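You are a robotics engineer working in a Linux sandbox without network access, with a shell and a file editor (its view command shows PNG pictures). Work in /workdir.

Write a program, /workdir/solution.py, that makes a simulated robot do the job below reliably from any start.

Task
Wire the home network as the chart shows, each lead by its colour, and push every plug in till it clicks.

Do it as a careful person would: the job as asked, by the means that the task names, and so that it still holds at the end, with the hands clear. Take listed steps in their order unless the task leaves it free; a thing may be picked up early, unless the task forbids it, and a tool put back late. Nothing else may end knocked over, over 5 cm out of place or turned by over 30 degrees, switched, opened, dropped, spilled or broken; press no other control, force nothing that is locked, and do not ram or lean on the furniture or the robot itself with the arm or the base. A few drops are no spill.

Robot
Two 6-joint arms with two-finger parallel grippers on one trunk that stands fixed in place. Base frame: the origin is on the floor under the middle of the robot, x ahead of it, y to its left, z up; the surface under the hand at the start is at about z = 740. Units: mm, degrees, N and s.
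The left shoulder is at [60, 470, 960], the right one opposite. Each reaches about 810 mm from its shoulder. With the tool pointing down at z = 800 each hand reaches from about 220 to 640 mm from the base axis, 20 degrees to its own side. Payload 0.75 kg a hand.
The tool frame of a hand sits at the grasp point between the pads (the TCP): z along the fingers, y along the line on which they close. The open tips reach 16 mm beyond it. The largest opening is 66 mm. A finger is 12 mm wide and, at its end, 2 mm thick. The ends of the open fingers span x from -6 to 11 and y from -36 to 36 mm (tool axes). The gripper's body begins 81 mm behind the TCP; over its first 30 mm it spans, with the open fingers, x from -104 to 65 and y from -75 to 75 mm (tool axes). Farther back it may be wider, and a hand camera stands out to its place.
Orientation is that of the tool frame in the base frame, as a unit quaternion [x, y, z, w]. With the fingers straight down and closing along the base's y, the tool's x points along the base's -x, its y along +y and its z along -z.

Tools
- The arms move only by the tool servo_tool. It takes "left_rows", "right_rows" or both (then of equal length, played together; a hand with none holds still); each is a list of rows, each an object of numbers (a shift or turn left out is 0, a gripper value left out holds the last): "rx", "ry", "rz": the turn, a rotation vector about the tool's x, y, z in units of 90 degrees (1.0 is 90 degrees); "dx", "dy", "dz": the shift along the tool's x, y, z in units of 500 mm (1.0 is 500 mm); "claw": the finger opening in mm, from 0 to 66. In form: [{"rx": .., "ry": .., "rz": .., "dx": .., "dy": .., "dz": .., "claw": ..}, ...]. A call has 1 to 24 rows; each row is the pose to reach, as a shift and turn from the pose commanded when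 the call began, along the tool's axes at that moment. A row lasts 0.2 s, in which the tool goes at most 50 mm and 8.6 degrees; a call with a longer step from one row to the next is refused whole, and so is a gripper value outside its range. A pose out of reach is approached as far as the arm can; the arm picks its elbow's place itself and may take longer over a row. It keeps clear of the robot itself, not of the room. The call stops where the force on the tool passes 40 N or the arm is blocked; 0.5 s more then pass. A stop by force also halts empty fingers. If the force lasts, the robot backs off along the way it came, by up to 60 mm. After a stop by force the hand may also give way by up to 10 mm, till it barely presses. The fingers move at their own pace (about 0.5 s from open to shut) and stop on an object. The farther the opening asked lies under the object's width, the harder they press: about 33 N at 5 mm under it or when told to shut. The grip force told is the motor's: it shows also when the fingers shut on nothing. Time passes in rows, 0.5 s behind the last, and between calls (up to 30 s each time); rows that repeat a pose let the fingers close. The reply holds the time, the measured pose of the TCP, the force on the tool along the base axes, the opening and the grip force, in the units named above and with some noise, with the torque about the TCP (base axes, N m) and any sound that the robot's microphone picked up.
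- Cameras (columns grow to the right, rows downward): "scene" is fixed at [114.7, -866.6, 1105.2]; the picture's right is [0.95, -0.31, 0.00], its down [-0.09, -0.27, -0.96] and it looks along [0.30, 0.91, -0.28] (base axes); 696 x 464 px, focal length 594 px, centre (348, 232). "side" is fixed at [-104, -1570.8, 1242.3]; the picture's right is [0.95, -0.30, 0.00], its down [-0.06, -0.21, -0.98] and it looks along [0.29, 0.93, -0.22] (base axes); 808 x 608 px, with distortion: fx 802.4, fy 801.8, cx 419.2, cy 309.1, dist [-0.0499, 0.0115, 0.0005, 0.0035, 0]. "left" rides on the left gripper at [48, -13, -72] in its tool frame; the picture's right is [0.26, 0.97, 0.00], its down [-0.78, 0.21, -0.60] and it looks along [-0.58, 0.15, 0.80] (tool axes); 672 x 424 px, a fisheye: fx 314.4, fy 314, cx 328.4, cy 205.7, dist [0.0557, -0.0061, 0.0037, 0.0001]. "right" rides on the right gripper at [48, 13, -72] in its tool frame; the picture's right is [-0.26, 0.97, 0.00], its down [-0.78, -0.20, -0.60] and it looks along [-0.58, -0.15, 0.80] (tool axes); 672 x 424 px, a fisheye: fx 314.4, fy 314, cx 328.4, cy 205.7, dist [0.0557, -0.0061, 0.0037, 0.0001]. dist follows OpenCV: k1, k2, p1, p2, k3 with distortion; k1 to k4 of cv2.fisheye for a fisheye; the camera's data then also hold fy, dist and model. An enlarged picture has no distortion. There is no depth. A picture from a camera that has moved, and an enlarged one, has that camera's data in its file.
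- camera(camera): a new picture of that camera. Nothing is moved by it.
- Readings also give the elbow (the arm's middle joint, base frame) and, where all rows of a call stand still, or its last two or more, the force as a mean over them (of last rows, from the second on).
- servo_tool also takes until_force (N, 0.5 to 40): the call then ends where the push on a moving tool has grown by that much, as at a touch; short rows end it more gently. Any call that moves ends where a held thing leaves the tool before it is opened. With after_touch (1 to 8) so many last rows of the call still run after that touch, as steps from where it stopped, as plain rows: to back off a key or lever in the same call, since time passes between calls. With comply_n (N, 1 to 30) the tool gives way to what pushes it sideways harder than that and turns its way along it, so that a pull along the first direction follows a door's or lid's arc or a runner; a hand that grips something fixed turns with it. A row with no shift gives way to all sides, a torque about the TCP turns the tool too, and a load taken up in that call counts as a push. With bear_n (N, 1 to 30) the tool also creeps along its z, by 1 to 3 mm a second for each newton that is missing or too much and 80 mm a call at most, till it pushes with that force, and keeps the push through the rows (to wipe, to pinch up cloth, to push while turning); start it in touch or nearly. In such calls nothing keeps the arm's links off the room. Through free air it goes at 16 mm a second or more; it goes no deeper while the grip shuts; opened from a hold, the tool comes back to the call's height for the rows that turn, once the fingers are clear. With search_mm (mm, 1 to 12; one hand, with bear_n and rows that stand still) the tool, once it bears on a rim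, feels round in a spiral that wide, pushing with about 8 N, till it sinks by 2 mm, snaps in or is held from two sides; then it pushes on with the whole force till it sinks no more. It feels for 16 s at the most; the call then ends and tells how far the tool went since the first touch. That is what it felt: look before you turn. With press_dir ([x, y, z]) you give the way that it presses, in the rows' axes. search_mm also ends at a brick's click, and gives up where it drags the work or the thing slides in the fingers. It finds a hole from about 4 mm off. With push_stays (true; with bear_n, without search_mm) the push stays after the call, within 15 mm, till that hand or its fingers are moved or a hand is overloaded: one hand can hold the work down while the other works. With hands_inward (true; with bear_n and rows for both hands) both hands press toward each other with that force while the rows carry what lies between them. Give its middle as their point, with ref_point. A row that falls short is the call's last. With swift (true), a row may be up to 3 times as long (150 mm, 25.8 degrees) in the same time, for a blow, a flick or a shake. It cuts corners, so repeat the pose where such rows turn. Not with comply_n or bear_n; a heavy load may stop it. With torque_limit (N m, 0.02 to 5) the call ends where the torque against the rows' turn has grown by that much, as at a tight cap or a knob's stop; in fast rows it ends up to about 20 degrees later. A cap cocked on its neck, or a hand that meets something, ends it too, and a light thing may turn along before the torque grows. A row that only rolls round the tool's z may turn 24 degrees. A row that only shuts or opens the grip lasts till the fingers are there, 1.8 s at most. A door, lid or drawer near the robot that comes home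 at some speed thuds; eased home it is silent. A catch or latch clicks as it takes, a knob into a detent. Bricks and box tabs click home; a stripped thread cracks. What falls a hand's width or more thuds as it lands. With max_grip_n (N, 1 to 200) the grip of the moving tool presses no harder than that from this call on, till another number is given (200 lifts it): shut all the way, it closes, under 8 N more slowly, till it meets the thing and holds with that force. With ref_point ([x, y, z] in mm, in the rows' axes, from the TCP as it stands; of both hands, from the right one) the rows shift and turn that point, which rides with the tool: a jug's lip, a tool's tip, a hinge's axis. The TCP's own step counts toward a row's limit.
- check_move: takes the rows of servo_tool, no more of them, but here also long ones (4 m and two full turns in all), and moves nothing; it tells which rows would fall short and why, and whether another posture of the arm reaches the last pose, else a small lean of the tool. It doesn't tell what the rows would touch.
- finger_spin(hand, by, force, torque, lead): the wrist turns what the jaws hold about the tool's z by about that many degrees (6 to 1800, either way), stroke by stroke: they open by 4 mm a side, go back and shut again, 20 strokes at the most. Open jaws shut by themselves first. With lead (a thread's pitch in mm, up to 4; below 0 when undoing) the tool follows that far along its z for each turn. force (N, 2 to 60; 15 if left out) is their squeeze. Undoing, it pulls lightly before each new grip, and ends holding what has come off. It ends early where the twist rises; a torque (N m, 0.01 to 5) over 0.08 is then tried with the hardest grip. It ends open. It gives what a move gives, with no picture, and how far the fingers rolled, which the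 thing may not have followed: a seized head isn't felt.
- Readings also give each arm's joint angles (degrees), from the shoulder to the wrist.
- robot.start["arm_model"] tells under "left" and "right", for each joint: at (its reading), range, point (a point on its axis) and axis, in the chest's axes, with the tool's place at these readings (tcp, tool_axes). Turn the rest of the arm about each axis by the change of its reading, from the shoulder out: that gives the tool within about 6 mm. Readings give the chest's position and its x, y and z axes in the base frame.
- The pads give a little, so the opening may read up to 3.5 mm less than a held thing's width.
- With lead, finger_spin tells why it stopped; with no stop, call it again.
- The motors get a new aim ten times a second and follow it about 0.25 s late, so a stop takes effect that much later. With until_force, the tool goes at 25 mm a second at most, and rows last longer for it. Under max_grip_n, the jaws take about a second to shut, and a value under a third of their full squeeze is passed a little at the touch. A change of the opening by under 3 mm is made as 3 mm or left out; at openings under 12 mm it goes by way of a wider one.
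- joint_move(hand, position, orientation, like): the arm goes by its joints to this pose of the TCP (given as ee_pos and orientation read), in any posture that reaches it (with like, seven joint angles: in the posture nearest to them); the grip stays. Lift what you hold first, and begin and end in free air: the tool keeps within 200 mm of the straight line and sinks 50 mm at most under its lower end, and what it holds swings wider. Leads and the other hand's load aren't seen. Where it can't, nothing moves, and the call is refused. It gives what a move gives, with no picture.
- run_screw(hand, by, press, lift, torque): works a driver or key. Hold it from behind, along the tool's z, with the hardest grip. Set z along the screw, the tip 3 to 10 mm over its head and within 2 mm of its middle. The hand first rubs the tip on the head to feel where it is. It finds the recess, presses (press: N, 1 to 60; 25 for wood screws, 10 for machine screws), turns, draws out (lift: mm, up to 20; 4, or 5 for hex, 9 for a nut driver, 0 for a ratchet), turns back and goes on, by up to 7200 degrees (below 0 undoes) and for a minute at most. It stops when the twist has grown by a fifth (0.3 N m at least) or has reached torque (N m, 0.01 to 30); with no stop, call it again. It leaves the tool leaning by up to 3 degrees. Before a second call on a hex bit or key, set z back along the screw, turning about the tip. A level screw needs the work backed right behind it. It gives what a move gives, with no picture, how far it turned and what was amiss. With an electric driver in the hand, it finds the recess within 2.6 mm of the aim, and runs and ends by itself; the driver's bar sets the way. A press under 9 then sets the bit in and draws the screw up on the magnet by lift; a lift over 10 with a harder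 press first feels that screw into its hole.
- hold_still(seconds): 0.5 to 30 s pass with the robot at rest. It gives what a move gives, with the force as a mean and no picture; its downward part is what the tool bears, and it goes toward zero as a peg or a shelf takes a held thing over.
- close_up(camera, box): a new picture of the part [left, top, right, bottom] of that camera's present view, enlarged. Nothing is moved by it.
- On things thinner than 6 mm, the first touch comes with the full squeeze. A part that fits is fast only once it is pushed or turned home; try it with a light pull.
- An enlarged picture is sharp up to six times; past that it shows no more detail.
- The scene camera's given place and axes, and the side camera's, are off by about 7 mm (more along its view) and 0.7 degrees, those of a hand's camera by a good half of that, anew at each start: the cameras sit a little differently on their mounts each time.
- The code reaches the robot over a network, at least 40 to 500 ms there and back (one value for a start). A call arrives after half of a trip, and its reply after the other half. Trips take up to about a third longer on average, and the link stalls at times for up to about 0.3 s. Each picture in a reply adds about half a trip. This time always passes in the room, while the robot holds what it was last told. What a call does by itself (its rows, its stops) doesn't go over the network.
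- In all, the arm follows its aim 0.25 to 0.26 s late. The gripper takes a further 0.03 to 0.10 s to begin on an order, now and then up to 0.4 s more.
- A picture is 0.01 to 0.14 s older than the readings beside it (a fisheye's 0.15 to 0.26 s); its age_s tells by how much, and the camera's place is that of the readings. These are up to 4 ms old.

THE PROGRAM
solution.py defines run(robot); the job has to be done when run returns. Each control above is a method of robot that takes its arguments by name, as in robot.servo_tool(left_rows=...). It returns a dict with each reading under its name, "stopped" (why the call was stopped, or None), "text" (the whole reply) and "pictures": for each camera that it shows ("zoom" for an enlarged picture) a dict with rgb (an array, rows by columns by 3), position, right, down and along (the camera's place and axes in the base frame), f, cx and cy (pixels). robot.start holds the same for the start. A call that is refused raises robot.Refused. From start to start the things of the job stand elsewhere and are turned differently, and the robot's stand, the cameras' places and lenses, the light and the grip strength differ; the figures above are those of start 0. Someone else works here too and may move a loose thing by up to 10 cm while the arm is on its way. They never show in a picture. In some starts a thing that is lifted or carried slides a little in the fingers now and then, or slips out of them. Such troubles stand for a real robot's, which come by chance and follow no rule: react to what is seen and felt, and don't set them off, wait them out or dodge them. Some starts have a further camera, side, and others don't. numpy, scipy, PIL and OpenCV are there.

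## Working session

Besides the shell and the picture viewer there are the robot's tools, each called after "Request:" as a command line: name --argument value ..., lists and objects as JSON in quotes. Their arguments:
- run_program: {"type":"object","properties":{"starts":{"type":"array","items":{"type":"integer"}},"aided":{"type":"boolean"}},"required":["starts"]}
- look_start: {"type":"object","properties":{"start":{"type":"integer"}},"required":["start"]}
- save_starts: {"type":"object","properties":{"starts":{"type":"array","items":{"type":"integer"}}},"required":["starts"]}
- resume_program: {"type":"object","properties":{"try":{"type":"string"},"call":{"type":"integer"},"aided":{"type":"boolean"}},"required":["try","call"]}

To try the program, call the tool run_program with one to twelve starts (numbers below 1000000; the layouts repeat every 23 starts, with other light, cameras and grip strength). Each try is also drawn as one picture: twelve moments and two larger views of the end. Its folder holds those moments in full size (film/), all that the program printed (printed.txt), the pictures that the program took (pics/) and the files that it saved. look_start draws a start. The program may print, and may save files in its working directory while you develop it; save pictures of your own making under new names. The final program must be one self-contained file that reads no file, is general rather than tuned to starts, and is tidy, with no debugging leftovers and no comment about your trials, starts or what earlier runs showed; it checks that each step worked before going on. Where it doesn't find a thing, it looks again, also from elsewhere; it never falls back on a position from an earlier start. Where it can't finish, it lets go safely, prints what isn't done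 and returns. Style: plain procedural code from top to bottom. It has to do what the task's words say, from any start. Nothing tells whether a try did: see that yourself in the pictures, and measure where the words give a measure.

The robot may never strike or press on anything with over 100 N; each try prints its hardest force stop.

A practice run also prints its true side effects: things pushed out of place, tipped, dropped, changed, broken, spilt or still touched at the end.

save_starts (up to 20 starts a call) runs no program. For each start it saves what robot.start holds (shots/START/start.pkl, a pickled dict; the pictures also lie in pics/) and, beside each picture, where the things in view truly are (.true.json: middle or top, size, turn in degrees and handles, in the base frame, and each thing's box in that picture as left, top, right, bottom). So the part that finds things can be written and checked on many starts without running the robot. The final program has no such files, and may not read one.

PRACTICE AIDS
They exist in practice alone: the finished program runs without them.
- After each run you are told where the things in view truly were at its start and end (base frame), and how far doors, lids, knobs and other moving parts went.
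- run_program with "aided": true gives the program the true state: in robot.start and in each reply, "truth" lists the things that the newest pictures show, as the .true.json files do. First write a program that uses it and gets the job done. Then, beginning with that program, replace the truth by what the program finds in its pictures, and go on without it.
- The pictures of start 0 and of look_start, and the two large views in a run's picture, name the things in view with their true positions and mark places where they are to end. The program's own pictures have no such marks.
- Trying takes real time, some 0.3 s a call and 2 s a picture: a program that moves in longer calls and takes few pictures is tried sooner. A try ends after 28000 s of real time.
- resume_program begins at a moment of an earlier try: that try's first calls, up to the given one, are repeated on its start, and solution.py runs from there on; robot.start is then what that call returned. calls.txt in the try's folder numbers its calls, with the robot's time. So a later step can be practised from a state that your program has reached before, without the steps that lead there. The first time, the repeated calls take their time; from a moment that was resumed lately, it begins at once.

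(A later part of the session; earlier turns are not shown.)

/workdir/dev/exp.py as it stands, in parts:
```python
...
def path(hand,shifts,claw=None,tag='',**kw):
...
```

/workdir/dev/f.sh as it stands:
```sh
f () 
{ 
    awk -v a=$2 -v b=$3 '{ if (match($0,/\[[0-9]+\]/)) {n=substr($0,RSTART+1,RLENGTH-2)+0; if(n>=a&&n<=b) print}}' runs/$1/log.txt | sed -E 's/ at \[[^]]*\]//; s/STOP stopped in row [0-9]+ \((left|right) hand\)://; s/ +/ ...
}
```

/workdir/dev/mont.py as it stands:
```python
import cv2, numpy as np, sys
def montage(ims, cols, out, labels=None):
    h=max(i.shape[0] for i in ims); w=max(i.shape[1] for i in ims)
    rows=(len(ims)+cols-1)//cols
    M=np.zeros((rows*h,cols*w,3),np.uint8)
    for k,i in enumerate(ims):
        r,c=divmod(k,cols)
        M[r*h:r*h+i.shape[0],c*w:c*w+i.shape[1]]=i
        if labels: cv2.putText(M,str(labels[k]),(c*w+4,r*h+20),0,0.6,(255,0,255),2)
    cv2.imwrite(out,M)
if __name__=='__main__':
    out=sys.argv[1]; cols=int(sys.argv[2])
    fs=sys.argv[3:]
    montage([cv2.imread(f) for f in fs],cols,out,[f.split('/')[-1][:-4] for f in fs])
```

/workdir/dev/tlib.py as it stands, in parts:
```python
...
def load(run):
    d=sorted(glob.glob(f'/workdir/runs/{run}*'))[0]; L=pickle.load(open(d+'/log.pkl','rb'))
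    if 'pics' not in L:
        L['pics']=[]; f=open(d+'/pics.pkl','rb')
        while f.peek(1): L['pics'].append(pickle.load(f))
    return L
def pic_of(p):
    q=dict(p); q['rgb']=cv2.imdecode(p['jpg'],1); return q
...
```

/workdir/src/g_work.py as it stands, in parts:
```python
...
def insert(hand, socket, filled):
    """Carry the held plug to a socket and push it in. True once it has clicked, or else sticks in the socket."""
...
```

```bash
cd /workdir && source dev/f.sh; f 038_start2042 102 135 170 | head -70; echo ......; f 038_start2042 1230 1693 150 | grep -v " \. [lr] d " | grep -v "plug [a-z][AB]" | head -150
```

```text
 [102] . l d [ 7.6 -0. 0. ] nose [ 5. 242.4 32.8] [ 0. -0.1 0.3] F [-1. 0.5 2.1] gap 13.8 
 [102] < enter True
 [102] > push_home left
 [103] . l d [6.6 2.4 4. ] nose [ 9. 244.7 33.1] [0.3 0.4 0.1] F [-3.8 0.2 0.2] gap 13.8 
 [104] . l d [8.1 1.5 6.3] nose [ 8.9 244.5 32.1] [ 0.1 1.3 -0.2] F [-14. 1.9 1.5] gap 13.8 
 [105] . l d [2.1 3.2 0.4] nose [ 9.6 244.1 32.3] [-0.7 0.6 0. ] F [-17.9 0.4 -2.1] gap 13.8 
 [106] . l d [1.8 0.8 1.3] nose [ 9.6 244.5 32.4] [ 0.3 0.1 -0.1] F [-16. -0.2 -2.8] gap 13.8 
 [107] . l d [ 2.5 2. -0.5] nose [ 10.2 243.9 31.9] [-0.2 -0.1 0.2] F [-19.1 0.7 -0.9] gap 13.8 
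 [108] . l d [6.1 1.7 4.5] nose [ 10.6 244.8 31. ] [ 1.4 0.5 -1. ] F [-20. -1.3 -1.6] gap 13.8 
 [109] . l d [3.6 0.7 1.1] nose [ 12.4 244.3 31.7] [-0.5 0.3 0.2] F [-21.2 -0.2 -2.4] gap 13.8 
 [110] . l d [6.5 1.4 4.5] nose [ 17.1 245.9 33.8] [0.1 0.2 0.1] F [-20.5 -1.5 -3.7] gap 14.0 
 [111] . l d [ 3.2 0.9 -0.1] nose [ 17.2 245.8 33.8] [0.1 0.2 0.1] F [-27.1 0.8 -2.2] gap 13.8 
 [112] . l d [3.2 1.8 2.1] nose [ 17.6 245.7 33.4] [ 0.2 0.5 -0. ] F [-30.5 -0.2 0.8] gap 13.8 
 [113] . l d [-0.5 0.1 -1. ] nose [ 18. 245.6 33.4] [-0.2 0.1 0.2] F [-38.9 1.5 4.8] gap 13.8 
 [114] . l d [-1.9 -0.8 1.5] nose [ 17.8 245.7 33.5] [-0.1 -0. 0.4] F [-33.4 1.1 1.8] gap 13.8 
 [114] > unload left
 [115] . l d [-24. -7. -17.9] nose [ 17.2 246.7 36.1] [-0.8 -3.2 2.1] F [-7.6 -1.8 -0.3] gap 13.8 
 [115] < unload None
 [115] < push_home False
 [115] < insert True
 [115] > unload left
 [115] < unload None
 [116] . l d [0. 0. 0.] nose [ 16.5 253.4 35.8] [-0.4 -3.5 3.4] F [-17.3 4.5 10.6] gap 31.0 
 [117] . l d [-18.8 -0.3 59.8] F [ 0.9 -1.3 -1.8] gap 31.8 
 [117] > view_seat left 0 white 
 [118] . l d [ 0.1 -0.1 14.4] F [-0.5 0.1 -2.6] gap 31.8 
 [119] . l d [-19.1 -14.9 13.7] F [-2.1 1.6 0.2] gap 31.8 
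 [120] . l d [-4.2 3. -7.7] F [ 0.7 -0.5 1.6] gap 31.8 
 [122] look pic 25 left True (185, 0.98) [-475.1 -90.8 -737.8] [ 2.7 -2.6 -6.8]
 [123] . l d [-18.6 15.7 -4.8] F [ 2.8 -1. -1. ] gap 31.8 
 [125] look pic 27 left True (156, 0.96) [-475.2 -90.8 -737.7] [ 2.5 -2.4 -6.9]
 [126] . l d [-13.2 18.1 41. ] F [ 2.6 -1.1 -1. ] gap 31.8 
 [128] look pic 29 left True (211, 0.97) [-474.5 -89.4 -737.4] [ 2.9 -2.4 -6.5]
 [128] < view_seat None
[128] < move_plug False
[129] . l d [-77.6 -48.8 139.2] F [-0.2 0.1 -1.7] gap 31.8 
[130] . l d [0. 0. 0.] F [-0.2 0.7 -2.1] gap 65.8 
 [131] . r d [ -0.8 271.2 -12.2] F [-1.7 -4. -1.9] gap 66.0 
 [132] look pic 31 right True (116, 0.92) [-477.9 -84. -739.1] [ 1.5 -0.4 -2.7]
 [133] . r d [ 21. -122.9 -5.1] F [2.6 2.9 0.4] gap 66.0 
 [134] look pic 32 right True (86, 0.76) [-477.1 -85.1 -737.3] [ 1.1 -0.9 -3. ]
 [135] . r d [ -19.1 -147.9 2.3] F [1.9 2.1 0.7] gap 66.0 
......
 [1230] look pic 376 left True (68, 0.94) [-474.7 -88.9 -739.6] [ 2. -3.2 -5. ]
[1230] stock False filled [4, 1, 5, 8, 7, 3, 6] missing 
 [1233] look pic 377 right True (69, 0.93) [-477.7 -81. -739. ] [ 1.1 -0.4 -2.9]
 [1235] look pic 378 right False (44, 0.73) [-476.5 -83.7 -737.6] [ 0.8 -0.7 -3.1]
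 [1237] look pic 379 right False (41, 0.89) [-478. -84.8 -736.8] [ 1.1 -0.8 -2.7]
 [1239] look pic 380 right True (80, 0.95) [-477.2 -82. -738.8] [ 1.1 -0.4 -2.8]
 [1241] look pic 381 right True (62, 0.89) [-476.1 -83. -738.1] [ 0.4 -0.5 -2.9]
 [1243] look pic 382 right False (38, 0.81) [-477. -83.8 -738.9] [ 0.9 -1.1 -2.9]
 [1245] look pic 383 right False (0, 0.0) [-478. -84.8 -736.8] [ 1.1 -0.8 -2.7]
 [1247] look pic 384 right False (0, 0.0) [-478. -84.8 -736.8] [ 1.1 -0.8 -2.7]
 [1251] look pic 385 left True (88, 0.98) [-475.2 -91.2 -740.4] [ 0.7 -3.2 -5. ]
 [1253] look pic 386 left True (62, 0.84) [-474.1 -92.1 -740.8] [ 1.5 -3.2 -5.1]
 [1255] look pic 387 left True (61, 0.86) [-474.7 -88.8 -739.5] [ 2. -3.3 -5. ]
 [1258] look pic 388 left True (115, 0.99) [-475.6 -90.8 -741.1] [ 1.2 -3.4 -5.8]
 [1260] look pic 389 left True (109, 0.96) [-473.7 -91. -742.9] [ 0.8 -3.2 -5.5]
 [1263] look pic 390 left True (74, 0.97) [-473.2 -88.6 -739.9] [ 2. -2.8 -5.7]
 [1265] look pic 391 left False (39, 0.85) [-474.7 -88.8 -739.5] [ 2. -3.3 -5. ]
 [1267] look pic 392 left False (35, 0.7) [-474.7 -88.8 -739.5] [ 2. -3.3 -5. ]
[1268] stock True filled [4, 1, 5, 8, 7, 3, 6] missing 
[1268] plan wB(-60,120) wB! yA! | over b/g,b/r,g/r
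 [1268] > pick_up left white@[-22.1 248.4 7.7] h18 10 False [4,1,5,8,7,3,6]
 [1274] look pic 393 left True (73, 0.86) [-475.1 -89.7 -738.6] [ 2.2 -2.5 -6.6]
 [1274] < hover_over white@[-22.3 247.6 10.2] h13
 [1274] grip [0.00,[-3.0, 1.5, 30.0]]
 [1280] > unload left
 [1280] < unload None
 [1281] < close_on True
 [1282] < pick_up True
 [1283] held True <[-27.7 248.9 36. ] [ 2.2 -7.8 13.4]> 
 [1283] < carries_cord False
 [1283] > put_down left <[-60. 120. 7.5] [ 0. 0. -27.7]> 80.00
 [1289] > unload left
 [1290] < unload None
 [1292] < put_down True
[1292] < move_plug True
 [1297] look pic 397 right True (70, 0.95) [-477.9 -81.1 -738.9] [ 1. -0.4 -2.9]
 [1299] look pic 398 right False (47, 0.77) [-476.5 -83.7 -737.6] [ 0.8 -0.7 -3.1]
 [1301] look pic 399 right False (41, 0.89) [-478. -84.8 -736.8] [ 1.1 -0.8 -2.7]
 [1304] look pic 400 left True (88, 1.0) [-475. -91.3 -740.4] [ 0.7 -3.2 -5. ]
 [1306] look pic 401 left True (63, 0.84) [-473.9 -92.2 -740.8] [ 1.5 -3.3 -5.2]
 [1308] look pic 402 left True (68, 0.97) [-474.6 -88.7 -739.5] [ 2. -3.3 -5. ]
[1308] stock False filled [4, 1, 5, 8, 7, 3, 6] missing 
[1308] plan wB! yA! | over b/g,b/r,g/r
 [1308] > scout left 0 20 [4,1,5,8,7,3,6]
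 [1313] look pic 403 left True (110, 0.81) [-476. -92.6 -738.7] [ 2.2 -2.7 -7.1]
 [1313] < scout None
 [1313] > pick_up left white@[-58.5 131.4 7.7] h-19 20 False [4,1,5,8,7,3,6]
 [1319] look pic 405 left True (69, 0.85) [-477. -93.4 -738.3] [ 2. -2.5 -6.9]
 [1319] < hover_over white@[-60.7 127.9 11.7] h-33
 [1319] grip [0.00,[-3.0, 1.5, 30.0]]
 [1327] > unload left
 [1327] < unload None
 [1328] < close_on True
 [1329] < pick_up True
 [1330] held True <[-64.6 128.5 37.8] [ -3.5 -13.8 -32.4]> 
 [1330] < carries_cord False
 [1330] > insert left 0 [4,1,5,8,7,3,6]
 [1335] look pic 409 left True (62, 0.95) [-476.2 -88.7 -738.9] [ 2.2 -2.7 -6.3]
 [1335] held True <[-71.6 247.2 60.5] [-1. -0.1 1. ]> 
 [1335] < fit_to_insert False
 [1335] < insert False
 [1335] > put_down left <[-67. 240. 7.5] [0. 0. 0.]> 70.30
 [1337] > unload left
 [1337] < unload None
 [1339] < put_down True
[1339] < move_plug False
 [1344] look pic 411 right True (70, 0.95) [-477.9 -81.3 -739. ] [ 1. -0.4 -2.9]
 [1346] look pic 412 right False (47, 0.8) [-476.5 -83.7 -737.6] [ 0.8 -0.7 -3.1]
 [1348] look pic 413 right False (41, 0.91) [-478. -84.8 -736.8] [ 1.1 -0.8 -2.7]
 [1351] look pic 414 left True (87, 0.98) [-475.3 -91.3 -740.5] [ 0.7 -3.2 -5. ]
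 [1353] look pic 415 left True (68, 0.91) [-473.9 -91.9 -740.5] [ 1.5 -3.3 -5.1]
 [1355] look pic 416 left True (65, 0.94) [-474.5 -88.4 -739.3] [ 2. -3.3 -5. ]
[1355] stock False filled [4, 1, 5, 8, 7, 3, 6] missing 
[1355] plan yA! wB! | over b/g,b/r,g/r
 [1355] > scout left 2 35 [4,1,5,8,7,3,6]
 [1360] look pic 417 left True (176, 0.94) [-479.8 -97.3 -738.6] [ 2.6 -1.7 -7.1]
 [1360] < scout None
 [1360] > pick_up left yellow@[-79.2 74.3 7.6] h-13 35 False [4,1,5,8,7,3,6]
 [1367] look pic 419 left True (103, 0.87) [-482.3 -97.3 -739.4] [ 2.7 -1.6 -7.1]
 [1367] < hover_over yellow@[-78.3 73.9 7.3] h-12
 [1367] grip [0.00,[-3.0, 1.5, 30.0]]
 [1375] > unload left
 [1377] < unload None
 [1378] < close_on True
 [1379] < pick_up True
 [1380] held True <[-78.6 70.2 39.6] [ 0.6 0.2 -13. ]> 
 [1380] < carries_cord False
 [1380] > insert left 2 [4,1,5,8,7,3,6]
 [1385] look pic 423 left True (67, 0.81) [-479.6 -97.2 -738.4] [ 2.6 -1.7 -7. ]
 [1385] held True <[-68.8 74.3 61.2] [ 0.1 -0.3 -0.1]> 
 [1385] < fit_to_insert True
 [1389] look pic 425 left True (76, 0.85) [-479.4 -97.2 -738.5] [ 2.6 -1.4 -7.1]
 [1389] held True <[-36.8 74.4 32.8] [-0.1 0.2 0.5]> 
 [1389] < fit_to_insert True
 [1389] > enter left 2 0
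 [1393] < enter True
 [1393] > push_home left
 [1399] > unload left
 [1401] < unload None
 [1401] < push_home True
 [1401] < insert True
 [1401] > unload left
 [1401] < unload None
[1403] < move_plug True
 [1409] look pic 427 right True (72, 0.95) [-477.9 -81.1 -738.9] [ 1. -0.4 -2.9]
 [1411] look pic 428 right False (48, 0.81) [-476.5 -83.7 -737.6] [ 0.8 -0.7 -3.1]
 [1413] look pic 429 right False (39, 0.89) [-478. -84.8 -736.8] [ 1.1 -0.8 -2.7]
 [1416] look pic 430 left True (67, 0.97) [-475.3 -91.4 -740.4] [ 0.6 -3.2 -5. ]
 [1418] look pic 431 left False (46, 0.79) [-473.9 -91.9 -740.5] [ 1.5 -3.3 -5.1]
 [1421] look pic 432 left True (67, 0.94) [-474.6 -88.3 -739.5] [ 2. -3.3 -5. ]
[1421] stock False filled [4, 1, 5, 8, 7, 3, 6, 2] missing 
[1421] plan wB! | over b/g,b/r,g/r
 [1421] > scout left 0 20 [4,1,5,8,7,3,6,2]
 [1425] look pic 433 left True (82, 0.82) [-476.3 -92.5 -738.7] [ 2.1 -2.6 -7.4]
 [1425] < scout None
 [1425] > pick_up left white@[-65.5 237.6 7.6] h-3 20 False [4,1,5,8,7,3,6,2]
 [1432] look pic 435 left True (46, 0.77) [-476.9 -92.8 -738.3] [ 2.1 -2.4 -7.1]
 [1432] < hover_over white@[-68.9 237.5 12.7] h-1
 [1432] grip [0.00,[-3.0, 1.5, 30.0]]
 [1440] > unload left
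 [1440] < unload None
 [1441] < close_on True
 [1442] < pick_up True
 [1443] held True <[-71.2 238.3 39.6] [ 0.3 -13.1 -0.6]> 
 [1443] < carries_cord False
 [1443] > insert left 0 [4,1,5,8,7,3,6,2]
 [1448] look pic 439 left False (22, 0.76) [-476.2 -88.7 -738.9] [ 2.2 -2.7 -6.3]
 [1448] held True <[-60.5 239.5 64.1] [-0.6 -2.3 -0.1]> 
 [1448] < fit_to_insert False
 [1448] < insert False
 [1448] > put_down left <[-82. 240. 7.5] [0. 0. 0.]> 77.20
 [1452] > unload left
 [1453] < unload None
 [1455] < put_down True
[1455] < move_plug False
 [1461] look pic 441 right True (70, 0.93) [-478. -81.1 -738.8] [ 1. -0.4 -2.9]
 [1463] look pic 442 right False (45, 0.74) [-476.5 -83.7 -737.6] [ 0.8 -0.7 -3.1]
 [1465] look pic 443 right False (39, 0.89) [-478. -84.8 -736.8] [ 1.1 -0.8 -2.7]
 [1468] look pic 444 left True (69, 1.0) [-475.2 -91.6 -740.4] [ 0.6 -3.2 -5. ]
 [1470] look pic 445 left False (45, 0.78) [-473.9 -91.9 -740.5] [ 1.5 -3.3 -5.1]
 [1473] look pic 446 left True (68, 0.93) [-474.7 -88.2 -739.6] [ 2. -3.2 -5.1]
[1473] stock False filled [4, 1, 5, 8, 7, 3, 6, 2] missing 
[1473] plan wB! | over b/g,b/r,g/r
 [1473] > scout left 0 20 [4,1,5,8,7,3,6,2]
 [1477] look pic 447 left True (82, 0.82) [-476.2 -92.4 -738.3] [ 2.1 -2.6 -7.4]
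 [1477] < scout None
 [1477] > pick_up left white@[-83.4 237.9 7.6] h-10 20 False [4,1,5,8,7,3,6,2]
 [1483] look pic 449 left True (48, 0.75) [-476.6 -93.1 -738.2] [ 2.1 -2.3 -7.1]
 [1483] < hover_over white@[-81.9 238. 9.4] h-9
 [1483] grip [0.00,[-3.0, 1.5, 30.0]]
```

```bash
cd /workdir && cat dev/v_raw.py dev/v_steps.py | head -60; ls runs/038_start2042 | head; cat src/c_row.py
```

```text
import sys; sys.path.insert(0,'/workdir/dev')
from tlib import *
ims=[];lab=[]
for a in sys.argv[1:]:
    run,idx=a.split(':'); P=load(run)['pics']; lo,hi=map(int,idx.split('-'))
    for p in P:
        if lo<=int(p['tag'])<=hi:
            im=pic_of(p)['rgb'][:,:,::-1].copy(); h,w=im.shape[:2]
            if w>h: im=im[:,(w-h)//2:(w+h)//2]
            ims.append(cv2.resize(im,(400,400),interpolation=cv2.INTER_AREA)); lab.append(f"{run[4:]} {p['tag']}")
montage(ims,4,'/workdir/viz/a.png',lab)
"""Top-down mosaics of the survey at each step."""
import sys,re; sys.path.insert(0,'/workdir/dev')
from tlib import *
run=glob.glob(f'/workdir/runs/{sys.argv[1]}')[0]; a,b=int(sys.argv[2]),int(sys.argv[3]); cols=int(sys.argv[4]) if len(sys.argv)>4 else 3
P=load(sys.argv[1])['pics']; idx=[]; ims=[]; lab=[]
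G=np.stack(np.broadcast_arrays(np.arange(20,-340,-1.4)[:,None],np.arange(400,-480,-1.4)[None],5.),-1)
for l in open(run+'/log.txt'):
    m=re.search(r'look pic (\d+) \w+ (\w+)',l)
    if m and P[int(m[1])]['tool'][1][2]>170: idx.append((int(m[1]),m[2]=='True'))
    m=re.search(r'\[(\d+)\] plan (\S+).*\| over(.*)',l)
    if m:
        if a<=int(m[1])<=b:
            im=np.zeros(G.shape[:2]+(3,),np.uint8); best=np.full(G.shape[:2],1e9)
            for i,ok in idx[-6:]:
                p=P[i]; pic=pic_of(p); cam=chain(p['tool'],p['mount']); uv=project(pic,cam,G)
                seen=sample((~finger_mask(pic,p['mount'],p['gap'])).astype(np.uint8),uv,cv2.INTER_NEAREST,0)>0
                d=np.where(seen,abs(G[...,1]-cam[1][1])+(0 if ok else 120),1e9); k=d<best; im[k]=sample(pic['rgb'],uv)[k][:,::-1]; best=np.minimum(best,d)
            ims.append(im); lab.append(f'{m[1]} {m[2]} {m[3]}')
        idx=[]
montage(ims,cols,'/workdir/viz/a.png',lab)
calls.txt
film
film.png
log.pkl
log.txt
pics
pics.pkl
printed.txt
solution.py
# The row of devices. Its frame is the frame of the whole job: x = 0 on the fronts, y = 0 in the middle of the
# router, z = 0 on the table.
SOCKET_NAMES = ["modem LINE", "modem LAN", "router WAN", "router 1", "router 2", "router 3",
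                "backup drive", "phone adapter", "doorbell hub"]
SOCKET_Z = 33.0
SOCKETS = np.array([[0, y, SOCKET_Z] for y in (240, 180, 75, 25, -25, -75, -180, -285, -385)])
ON_DARK_CASE = np.array([0, 0, 1, 1, 1, 1, 1, 0, 0], bool)
CASES = [(325, 395, 56), (145, 275, 61.6), (-110, 110, 61.6), (-222.5, -137.5, 76.7), (-325, -245, 61.6),
         (-425, -345, 61.6)]
CASE_FRONT, CASE_BACK, CASE_BOTTOM, CASE_ROUNDING = 0.5, 85.0, 12.4, 3.2


def socket_marks(pic, pose, mask):
    """Dark holes in lighter frames, seen on the plane of the fronts."""
    y, z = np.arange(620, -620, -1.0), np.arange(150, -80, -1.0)
    uv = project(pic, pose, np.stack(np.broadcast_arrays(0.0, y[None], z[:, None]), -1))
    grey = cv2.cvtColor(pic["rgb"], cv2.COLOR_RGB2GRAY).astype(np.float32)
    img = np.log(sample(grey, uv) + 25)
    seen = sample((~mask).astype(np.uint8), uv, cv2.INTER_NEAREST, 0)

    def mean(w, h, right=0, down=0):
        return np.roll(cv2.blur(img, (w, h)), (-down, -right), (0, 1))

    frame = np.array([mean(3, 9, -9), mean(3, 9, 9), mean(13, 3, 0, -7), mean(13, 3, 0, 7)])
    collar = np.array([mean(5, 9, -7), mean(5, 9, 7), mean(9, 3, 0, -6), mean(9, 3, 0, 6)])
    score = np.maximum(frame.min(0) - mean(9, 5) - 0.5 * np.ptp(frame, axis=0),
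                       collar.min(0) - mean(3, 3) - np.ptp(collar, axis=0))
    score *= cv2.erode(seen, np.ones((15, 19), np.uint8), borderValue=0)
    i, j = np.nonzero((score == cv2.dilate(score, np.ones((15, 15), np.uint8))) & (score > 0.12))
    best = np.argsort(-score[i, j])[:14]
    i, j = i[best], j[best]
    dark = np.minimum(mean(3, 9, -15), mean(3, 9, 15))[i, j] - frame.mean(0)[i, j] < -0.15
    return np.c_[y[j], z[i]], uv[i, j], score[i, j], dark


def match_sockets(pic, pose, mask, doubt):
    """The few camera poses that best explain the socket marks. Clear marks are matched before faint ones."""
    yz, uv, score, dark = socket_marks(pic, pose, mask)
    fits, worth = dark[:, None] == ON_DARK_CASE[None], 20 * np.minimum(score, 0.5) + 4

    def expected(x):
        return project(pic, shifted(pose, x), SOCKETS)

    matches = []
    for mark, socket in zip(*np.nonzero(fits)):
        if abs(yz[mark, 0] - SOCKETS[socket, 1]) > 3 * doubt[1] + 70 or abs(yz[mark, 1] - SOCKET_Z) > 85:
            continue
        marks, sockets, x = [mark], [socket], np.zeros(6)
        x[1] = SOCKETS[socket, 1] - yz[mark, 0]

        def miss(x):
            return np.r_[(expected(x)[sockets] - uv[marks]).ravel() / 1.5, x / doubt]

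        while True:
            x = least_squares(miss, x, 3)
            u, J = jacobian(expected, x)
            known = np.diag(doubt ** -2) + np.einsum("kia,kib->ab", J[sockets], J[sockets]) / 1.5 ** 2
            spread = J @ np.linalg.inv(known) @ J.transpose(0, 2, 1) + 4 * np.eye(2)
            d = uv[:, None] - u[None]
            far = np.einsum("aki,kij,akj->ak", d, np.linalg.inv(spread), d)
            far[~fits] = far[marks] = far[:, sockets] = 99
            if far.min() > 9:
                break
            a, k = np.unravel_index(np.where(far > 9, np.inf, far - worth[:, None]).argmin(), far.shape)
            marks.append(a)
            sockets.append(k)
        matches.append((worth[marks].sum() - (miss(x) ** 2).sum(), x))
    best = []
    for total, x in sorted(matches, key=lambda m: -m[0]):
        if total > 0 and len(best) < 3 and all(np.linalg.norm(x[:3] - other[:3]) > 8 for other in best):
            best.append(x)
    return [shifted(pose, x) for x in best]


def row_edges(eye, filled):
    """Samples on the row's visible edges: place, direction, outward normal, polarity, weight, spread."""
    out = []

    def add(a, b, count, normal, polarity, weight, spread, rounding=0.0):
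        P, t = np.linspace(a, b, count), unit(np.subtract(b, a))
        n = np.tile(normal, (count, 1))
        if rounding:
            n = unit(np.cross(t, P - eye))
            n *= np.sign(n @ normal)[:, None]
        out.append(np.c_[P + rounding * n, np.tile(t, (count, 1)), n, np.tile([polarity, weight, spread], (count, 1))])

    for k, (_, y, z) in enumerate(SOCKETS):
        rings = [(11.15, 9.15, -1, 1.0) if ON_DARK_CASE[k] else (11.15, 9.15, 1, 0.7)]
        if k > 0 and k not in filled:
            rings.append((6.5, 4.5, 1, 1.0))
        for w, h, polarity, weight in rings:
            for s in (-1, 1):
                if k not in filled or s > 0:
                    add((0, y - w + 2, z + s * h), (0, y + w - 2, z + s * h), 5, s * Z, polarity, weight, 0.3)
                if k not in filled:
                    add((0, y + s * w, z - h + 2), (0, y + s * w, z + h - 2), 4, s * Y, polarity, weight, 0.3)
    r, m = CASE_ROUNDING, 7
    front, back, bottom = CASE_FRONT + r, CASE_BACK - r, CASE_BOTTOM
    for y0, y1, top in CASES:
        count = int((y1 - y0) / 13)
        add((front, y0 + m, bottom + r), (front, y1 - m, bottom + r), count, -X - Z, 0, 0.3, 0.5, r)
        if eye[2] > top + 8:
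            add((back, y0 + m, top - r), (back, y1 - m, top - r), count, X + Z, 0, 0.6, 0.5, r)
        for y, s in ((y0 + r, -1), (y1 - r, 1)):
            beside = (eye[1] - y) * s
            if beside < -2:
                add((front, y, bottom + m), (front, y, top - m), 5, s * Y - X, 0, 0.6, 0.5, r)
                if eye[2] > top + 8:
                    add((m, y, top - r), (back - m, y, top - r), 6, s * Y + Z, 0, 0.6, 0.5, r)
            if beside > 28:
                add((back, y, bottom + m), (back, y, top - m), 4, s * Y + X, 0, 0.6, 0.5, r)
    E = np.vstack(out)
    d = E[:, :3] - eye
    for y0, y1, top in CASES:
        a, b = ([2, y0 + 2, 14] - eye) / d, ([CASE_BACK - 2, y1 - 2, top - 2] - eye) / d
        first, last = np.minimum(a, b).max(1), np.maximum(a, b).min(1)
        E[(first < last) & (first < 0.97), 10] = 0
    E = E[E[:, 10] > 0]
    return E[:, :3], E[:, 3:6], E[:, 6:9], E[:, 9], E[:, 10], E[:, 11]


def in_view(mask, uv, border=4):
    h, w = mask.shape
    u, v = np.round(uv).astype(int).T
    ok = (u > border) & (u < w - 1 - border) & (v > border) & (v < h - 1 - border)
    ok[ok] = ~mask[v[ok], u[ok]]
    return ok


def fit_row(shots, pose, prior, doubt, filled, reaches):
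    """Refine a camera pose on the row's edges in its shots (picture, mask).

    Gives the pose, the number of edge samples that fit and their share.
    """
    hits, share = 0, 0.0
    for reach in reaches:
        P, T, N, polarity, weight, spread = row_edges(pose[1], filled)
        samples = []
        for pic, mask in shots:
            zoom = pic["f"] / 314
            uv = project(pic, pose, P)
            t = unit(project(pic, pose, P + 0.2 * T) - uv)
            n = np.c_[t[:, 1], -t[:, 0]]
            scale = ((project(pic, pose, P + 0.2 * N) - uv) * n).sum(1) / 0.2
            n *= np.sign(scale)[:, None]
            ok = in_view(mask, uv) & ((P - pose[1]) @ pose[0][:, 2] > 10) & ((abs(scale) > 0.6) | (polarity == 0))
            if ok.sum() < 4:
                continue
            offset, strength = find_edges(pic["rgb"].astype(np.float32), uv[ok], n[ok], polarity[ok],
                                          reach * zoom, 0.8 * zoom ** 0.5)
            near = np.clip(200 / np.linalg.norm(P[ok] - pose[1], axis=1), 0, 1)
            trust = weight[ok] * near * np.clip(strength / 6, 0, 1) * (strength > 2)
            samples.append((pic, P[ok], n[ok], uv[ok] + n[ok] * offset[:, None], trust, spread[ok] * zoom ** 0.6))
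        if sum(len(s[1]) for s in samples) < 12:
            return pose, 0, 0.0
        trust = np.concatenate([s[4] for s in samples])

        def miss(x):
            return np.concatenate([((project(pic, shifted(pose, x), Q) - found) * n).sum(1) / width
                                   for pic, Q, n, found, _, width in samples]) / max(1, reach / 2)

        def stray(x):
            R, p = shifted(pose, x)
            return np.r_[p - prior[1], angles(R @ prior[0].T)] / doubt

        x = np.zeros(6)
        for _ in range(3):
            w = 0.5 * trust / np.sqrt(1 + miss(x) ** 2)
            x = least_squares(lambda x: np.r_[miss(x) * w, stray(x)], x, 1)
        good = (abs(miss(x)) < 2.2) & (trust > 0)
        hits, share = int(good.sum()), float(good.mean())
        pose = shifted(pose, x)
    return pose, hits, share


def locate(shots, prior, doubt, filled):
    """The camera's pose in the row's frame: the best of the guesses, each refined on the edges."""
    guesses = [prior] + match_sockets(shots[0][0], prior, shots[0][1], doubt)
    guesses += [(prior[0], prior[1] + reach * doubt[2] * np.array(way)) for reach in (1, -1, 2, -2)
                for way in ((1, 1, 0), (1, -1, 0), (0, 0, 1), (1, 0, 0), (0, 1, 0))]
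    fits = [fit_row(shots[:1], guess, prior, doubt, filled, (8, 5, 3, 2)) for guess in guesses]
    best = max(fits, key=lambda fit: fit[1] * fit[2])
    return fit_row(shots, best[0], prior, doubt, filled, (2, 1.5))
```

```bash
cd /workdir && python3 - <<'E'
import sys; sys.path.insert(0,'/workdir/dev')
from tlib import *
P=load('038_start2042')['pics']
want=[55,56,71,121,122,1319,1330,1335,1432,1443,1448,1494]
ims=[];lab=[]
for p in P:
    if int(p['tag']) in want:
        im=pic_of(p)['rgb'][:,:,::-1].copy(); h,w=im.shape[:2]
        if w>h: im=im[:,(w-h)//2:(w+h)//2]
        ims.append(cv2.resize(im,(400,400),interpolation=cv2.INTER_AREA)); lab.append(p['tag'])
print(lab)
montage(ims,4,'/workdir/viz/a.png',[str(l) for l in lab])
E
```

```text
['55', '56', '71', '121', '122', '1319', '1330', '1335', '1432', '1443', '1448', '1494']
```

View /workdir/viz/a.png

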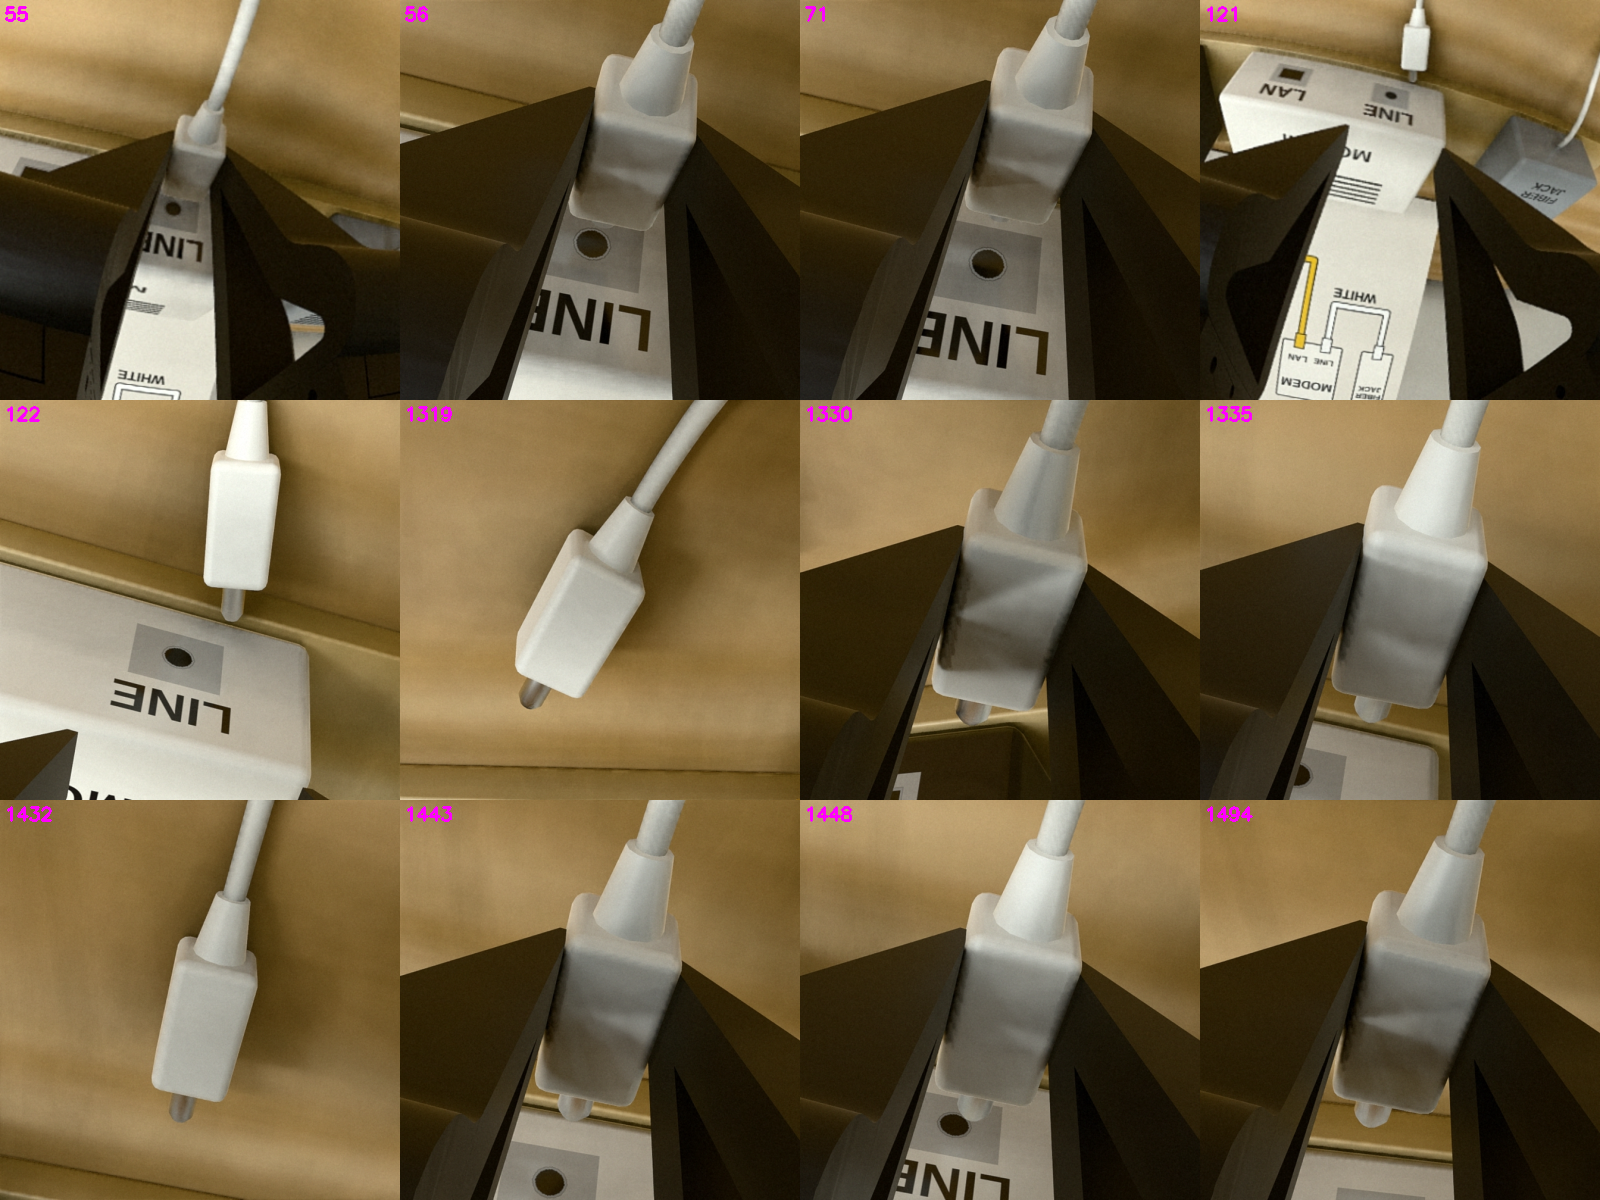

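```bash
cd /workdir && grep -h "hover_over white" runs/0{28,29,30,38}_start*/log.txt | sed -E 's/.*white@\[ *([-0-9.]+) +([-0-9.]+) +([-0-9.]+) *\].*/\3/' | sort -n | tr '\n' ' '; echo; cat src/e_plug.py; cat dev/tlib.py
```

```text
7.4 7.5 7.5 7.7 7.7 7.7 7.7 7.8 7.8 7.8 7.9 8. 8. 8.1 8.1 8.1 8.1 8.1 8.2 8.2 8.2 8.2 8.2 8.2 8.3 8.4 8.4 8.4 8.5 8.5 8.5 8.5 8.5 8.5 8.6 8.6 8.6 8.7 8.7 8.8 8.9 9.1 9.1 9.2 9.2 9.4 9.6 10.2 11.7 12.2 12.5 12.7 
# A plug in its own frame: x toward the nose, z up.
BODY_BACK, BODY_FRONT, BODY_HALF, BODY_ROUNDING = -14.0, 12.0, 7.5, 2.0
BOOT_END, BOOT_RADII = -24.0, (4.75, 3.0)
NOSE_TIP = 24.0
NOSE_TIPS = {colour: NOSE_TIP - 3 * (colour == "white") for colour in COLOURS}


def plug_outline(eye):
    """Samples on the outline of body and boot as seen from eye: place, direction and outward normal."""
    r = BODY_ROUNDING
    half = np.array([(BODY_FRONT - BODY_BACK) / 2, BODY_HALF, BODY_HALF]) - r
    middle = X * (BODY_FRONT + BODY_BACK) / 2
    out = []
    for t, a, b in ((X, Y, Z), (Y, Z, X), (Z, X, Y)):
        length = half @ t - 0.5
        for u, v in ((a, b), (-a, b), (a, -b), (-a, -b)):
            centre = middle + half * (u + v)
            n = unit(np.cross(t, centre - eye))
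            n *= np.sign(n @ (u + v))
            if min(n @ u, n @ v) > -0.03:
                s = np.linspace(-length, length, int(length) + 1)[:, None]
                out.append(np.c_[centre + r * n + s * t, np.tile(np.r_[t, n], (len(s), 1))])
    slope = (BOOT_RADII[0] - BOOT_RADII[1]) / (BODY_BACK - BOOT_END)
    lean = slope * (eye[0] - BODY_BACK + BOOT_RADII[0] / slope) / np.hypot(eye[1], eye[2])
    if abs(lean) < 0.95:
        for side in (-1, 1):
            phi = np.arctan2(eye[2], eye[1]) + side * np.arccos(lean)
            n = np.array([0, np.cos(phi), np.sin(phi)])
            P = np.linspace(X * BODY_BACK + BOOT_RADII[0] * n, X * BOOT_END + BOOT_RADII[1] * n, 9)[1:-1]
            out.append(np.c_[P, np.tile(np.r_[unit(P[0] - P[-1]), unit(n - slope * X)], (len(P), 1))])
    E = np.vstack(out)
    E = E[~meets_plug(eye, E[:, :3] + 0.8 * E[:, 6:])]
    return E[:, :3], E[:, 3:6], E[:, 6:]


def meets_plug(eye, P):
    """Whether the sight lines from eye through the points P meet the body, the boot or the lead's first bit."""
    d = P - eye
    d[abs(d) < 1e-6] = 1e-6
    half = BODY_HALF - 0.4 * BODY_ROUNDING
    a, b = ([BODY_BACK + 0.5, -half, -half] - eye) / d, ([BODY_FRONT - 0.5, half, half] - eye) / d
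    hit = np.minimum(a, b).max(1) < np.maximum(a, b).min(1)
    x = np.linspace(BODY_BACK, BOOT_END - 20, 32)
    radius = np.interp(x, [BOOT_END - 1, BOOT_END, BODY_BACK], [2.5, BOOT_RADII[1], BOOT_RADII[0]])
    across = np.linalg.norm(np.cross((x[:, None] * X - eye)[None], unit(d)[:, None]), axis=2)
    return hit | (across < radius).any(1)


def fit_plug(views, colour, plug, prior, doubt, reaches):
    """Refine a plug's pose on its outline in the views. Gives the pose and the share of the outline that fits.

    The doubt about the prior is given along and about the prior's own axes, the reaches in mm.
    """
    share = 0.0
    for reach in reaches:
        samples = []
        for view in views:
            pic, camera = view["pic"], view["camera"]
            local = chain(inverse(plug), camera)
            P, T, N = plug_outline(local[1])
            uv = project(pic, local, P)
            t = unit(project(pic, local, P + 0.2 * T) - uv)
            n = np.c_[t[:, 1], -t[:, 0]]
            scale = ((project(pic, local, P + 0.2 * N) - uv) * n).sum(1) / 0.2
            n *= np.sign(scale)[:, None]
            scale = float(np.median(abs(scale)))
            ok = in_view(view["mask"], uv)
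            if ok.sum() < 8:
                continue
            P, uv, n = P[ok], uv[ok], n[ok]
            blur = max(0.8, 0.25 * scale)
            offset, strength = find_edges(view["hue"][colour], uv, n, -1, max(reach * scale, 1.5), blur)
            strength = np.clip((strength * np.hypot(blur, 1.2) - 0.04) / 0.08, 0, 1)
            samples.append((pic, camera, P, n, uv + n * offset[:, None], strength, scale))
        if not samples:
            return plug, 0.0
        spread = np.concatenate([np.full(len(s[2]), max(reach / 5, 0.15, 0.3 / s[6])) for s in samples])
        strength = np.concatenate([s[5] for s in samples])
        leeway = np.concatenate([np.full(len(s[2]), 0.3 + 0.9 / s[6]) for s in samples])

        def miss(x):
            back = inverse(shifted(plug, x))
            return np.concatenate([((project(pic, chain(back, camera), P) - found) * n).sum(1) / scale
                                   for pic, camera, P, n, found, _, scale in samples]) / spread

        def stray(x):
            R, p = chain(inverse(prior), shifted(plug, x))
            return np.r_[p, angles(R)] / doubt

        x = np.zeros(6)
        for _ in range(3):
            w = 0.5 * strength / np.sqrt(1 + miss(x) ** 2)
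            x = least_squares(lambda x: np.r_[miss(x) * w, stray(x)], x, 1)
        share = float((strength * (abs(miss(x)) * spread < leeway)).mean())
        plug = shifted(plug, x)
    return plug, share


def plug_score(view, colour, plug, shifts):
    """How well the plug, moved by each of the shifts, explains the lead's colour in the view."""
    R, p = plug
    P, _, N = plug_outline(R.T @ (view["camera"][1] - p))
    boot = np.linspace(X * (BODY_BACK - 4), X * (BOOT_END - 8), 6)
    ahead = np.array([[x, y, 4.0] for x in (NOSE_TIP - 2, NOSE_TIP + 3) for y in (-3, 0, 3)])
    points = np.vstack([P - 1.6 * N, P + 1.6 * N, boot, ahead]) @ R.T + p
    uv = project(view["pic"], view["camera"], points[None] + shifts[:, None])
    value = sample(view["presence"][colour], uv, outside=0.4)
    k = len(P)
    return (value[:, :k].mean(1) - value[:, k:2 * k].mean(1)
            + 0.25 * (value[:, 2 * k:-len(ahead)].mean(1) - value[:, -len(ahead):].mean(1)))


def make_view(pic, camera, mask, table):
    """A picture with its camera's pose and the lead colours found in it."""
    lead, brightness = lead_strengths(pic["rgb"], table & ~mask)
    zoom = pic["f"] / 314
    soft = {c: cv2.GaussianBlur(lead[c], (0, 0), 0.7 * zoom ** 0.5) for c in COLOURS}
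    coloured = {c: soft[c] > 0.35 for c in COLOURS[1:]}
    soft["white"][grow(coloured["blue"] | coloured["green"], 2 * zoom ** 0.5)] = 0
    presence = {}
    for c in COLOURS:
        unknown = mask | np.any([m for k, m in coloured.items() if k != c], axis=0)
        presence[c] = np.where(unknown, np.float32(0.4), np.clip((soft[c] - 0.15) / 0.5, 0, 1))
    hue = {c: lead[c] * (2.0 if c in ("white", "blue") else 1.3) / (brightness + 0.15) for c in COLOURS}
    return {"pic": pic, "camera": camera, "mask": mask, "hue": hue, "soft": soft, "presence": presence}


def table_pixels(pic, camera, depth=235):
    """The pixels that look onto the table in front of the row, up to a depth from it."""
    h, w = pic["rgb"].shape[:2]
    d = rays(pic, np.stack(np.meshgrid(np.arange(0, w, 4.0), np.arange(0, h, 4.0)), -1)) @ camera[0].T
    P = camera[1] - d * (camera[1][2] / np.minimum(d[..., 2:], -1e-3))
    on = (P[..., 0] > -depth) & (P[..., 0] < -15) & (abs(P[..., 1]) < 600)
    return cv2.resize(on.astype(np.uint8), (w, h), interpolation=cv2.INTER_NEAREST) > 0


def find_plugs(view, colour):
    """The plugs of a colour that lie on the table in this view, best first: pose and score."""
    pic, camera = view["pic"], view["camera"]
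    x, y = np.arange(-330.0, -14.0), np.round(camera[1][1]) + np.arange(-400.0, 400.0)
    grid = np.stack(np.broadcast_arrays(x[:, None], y[None], BODY_HALF), -1)
    uv = project(pic, camera, grid)
    top = sample(np.where(view["mask"], 0, np.clip(view["soft"][colour], 0, 0.7) / 0.7), uv, outside=0)
    top[np.linalg.norm(grid - camera[1], axis=2) > min(2.6 * camera[1][2], 420) + 40] = 0
    blob = cv2.GaussianBlur(top, (0, 0), 4.5)
    thick = blob - 0.7 * cv2.GaussianBlur(top, (0, 0), 14)
    i, j = np.nonzero((thick == cv2.dilate(thick, np.ones((13, 13), np.uint8))) & (blob > 0.45) & (thick > 0.25))
    shifts = np.array([[a, b, 0] for a in np.arange(-7.5, 8, 1.5) for b in np.arange(-7.5, 8, 1.5)])
    arc = np.array([turn(Z * yaw) @ X * 27 for yaw in range(-70, 71, 4)])
    found = []
    for k in np.argsort(-thick[i, j])[:6]:
        best = (-1, None)
        for yaw in range(0, 360, 10):
            plug = (turn(Z * yaw), grid[i[k], j[k]])
            score = plug_score(view, colour, plug, shifts)
            if score.max() > best[0]:
                best = (score.max(), (plug[0], plug[1] + shifts[score.argmax()]))
        plug, share = fit_plug([view], colour, best[1], best[1], np.array([5, 5, 0.7, 2, 2, 15]), (2.5, 1.5, 1.0))
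        runs_on = sample(view["presence"][colour], project(pic, camera, arc @ plug[0].T + plug[1])[None]).max()
        score = plug_score(view, colour, plug, np.zeros((1, 3)))[0] - 0.5 * max(runs_on - 0.4, 0)
        found.append({"colour": colour, "pose": plug, "share": share, "score": float(score)})
    found.sort(key=lambda f: -f["score"])
    return [f for k, f in enumerate(found)
            if all(np.linalg.norm(f["pose"][1] - g["pose"][1]) > 12 for g in found[:k])]


def passes_under(lower, upper):
    """Given where two leads show in a picture: where the first goes under the other and comes out again."""
    count, label = cv2.connectedComponents(cv2.dilate(lower.astype(np.uint8), None))
    label = np.where(lower & (np.bincount(label[lower], minlength=count) > 25)[label], label, 0).astype(np.float32)
    cover = grow(upper, 2) & (label == 0)
    high, low = label, np.where(label > 0, label, count)
    for _ in range(13):
        high, low = np.where(cover, cv2.dilate(high, None), high), np.where(cover, cv2.erode(low, None), low)
    return cover & (high > low)


def lead_pixels(view):
    """For each colour, where its lead shows in front of the row. White lies apart from the rest and is left out."""
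    free = table_pixels(view["pic"], view["camera"], 450) & ~view["mask"]
    shown = {colour: (view["soft"][colour] > 0.35) & (colour != "white") for colour in COLOURS}
    for colour in ("green", "red"):
        shown[colour] |= (view["soft"][colour] > 0.15) & (cv2.blur(view["hue"][colour], (3, 3)) > 0.6)
    return [shown[colour] & free for colour in COLOURS]


def layering(views):
    """over[a, b]: whether lead a is seen to lie on lead b."""
    votes = np.zeros((len(COLOURS), len(COLOURS)))
    for view in views:
        votes += [[a is not b and passes_under(b, a).any() for b in view["leads"]] for a in view["leads"]]
    return votes > votes.T / 2


import sys,time,pickle,glob; sys.path.insert(0,'/workdir/dev')
from cam import start,truth
from mont import montage
for f in sorted(glob.glob('/workdir/src/[a-z]_*.py')): exec(open(f).read())
np.set_printoptions(precision=2,suppress=True,linewidth=200)
def rd(r,h): return Rotation.from_quat(r[h+'_orientation']).as_matrix(),np.array(r[h+'_ee_pos'],float)
def org(st):
    c=max([t for t in truth(st) if t['name']=='white lead'][0]['corners'],key=lambda c:c[0]); return np.array([c[0]-2,c[1]-360,740.])
def yaw_of(R): return np.degrees(np.arctan2(R[1,0],R[0,0]))
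def draw(im,pic,camera,plug,col=(255,0,255)):
    local=chain(inverse(plug),camera); P,T,N=plug_outline(local[1])
    for u in project(pic,local,np.vstack([P,[[NOSE_TIP,-5.8,4],[NOSE_TIP,5.8,4]]])): cv2.circle(im,tuple((u*8).astype(int)),8,col,-1,cv2.LINE_AA,3)
def load(run):
    d=sorted(glob.glob(f'/workdir/runs/{run}*'))[0]; L=pickle.load(open(d+'/log.pkl','rb'))
    if 'pics' not in L:
        L['pics']=[]; f=open(d+'/pics.pkl','rb')
        while f.peek(1): L['pics'].append(pickle.load(f))
    return L
def pic_of(p):
    q=dict(p); q['rgb']=cv2.imdecode(p['jpg'],1); return q
def hand_of(p):
    return dict(name=p['cam'],mount=p['mount'],gap=p['gap'],read=p['tool'],turn=np.eye(3),shift=np.zeros(3),held=p['held'],colour=p['colour'])
def view_of(p): return hand_view(hand_of(p),pic_of(p))
```

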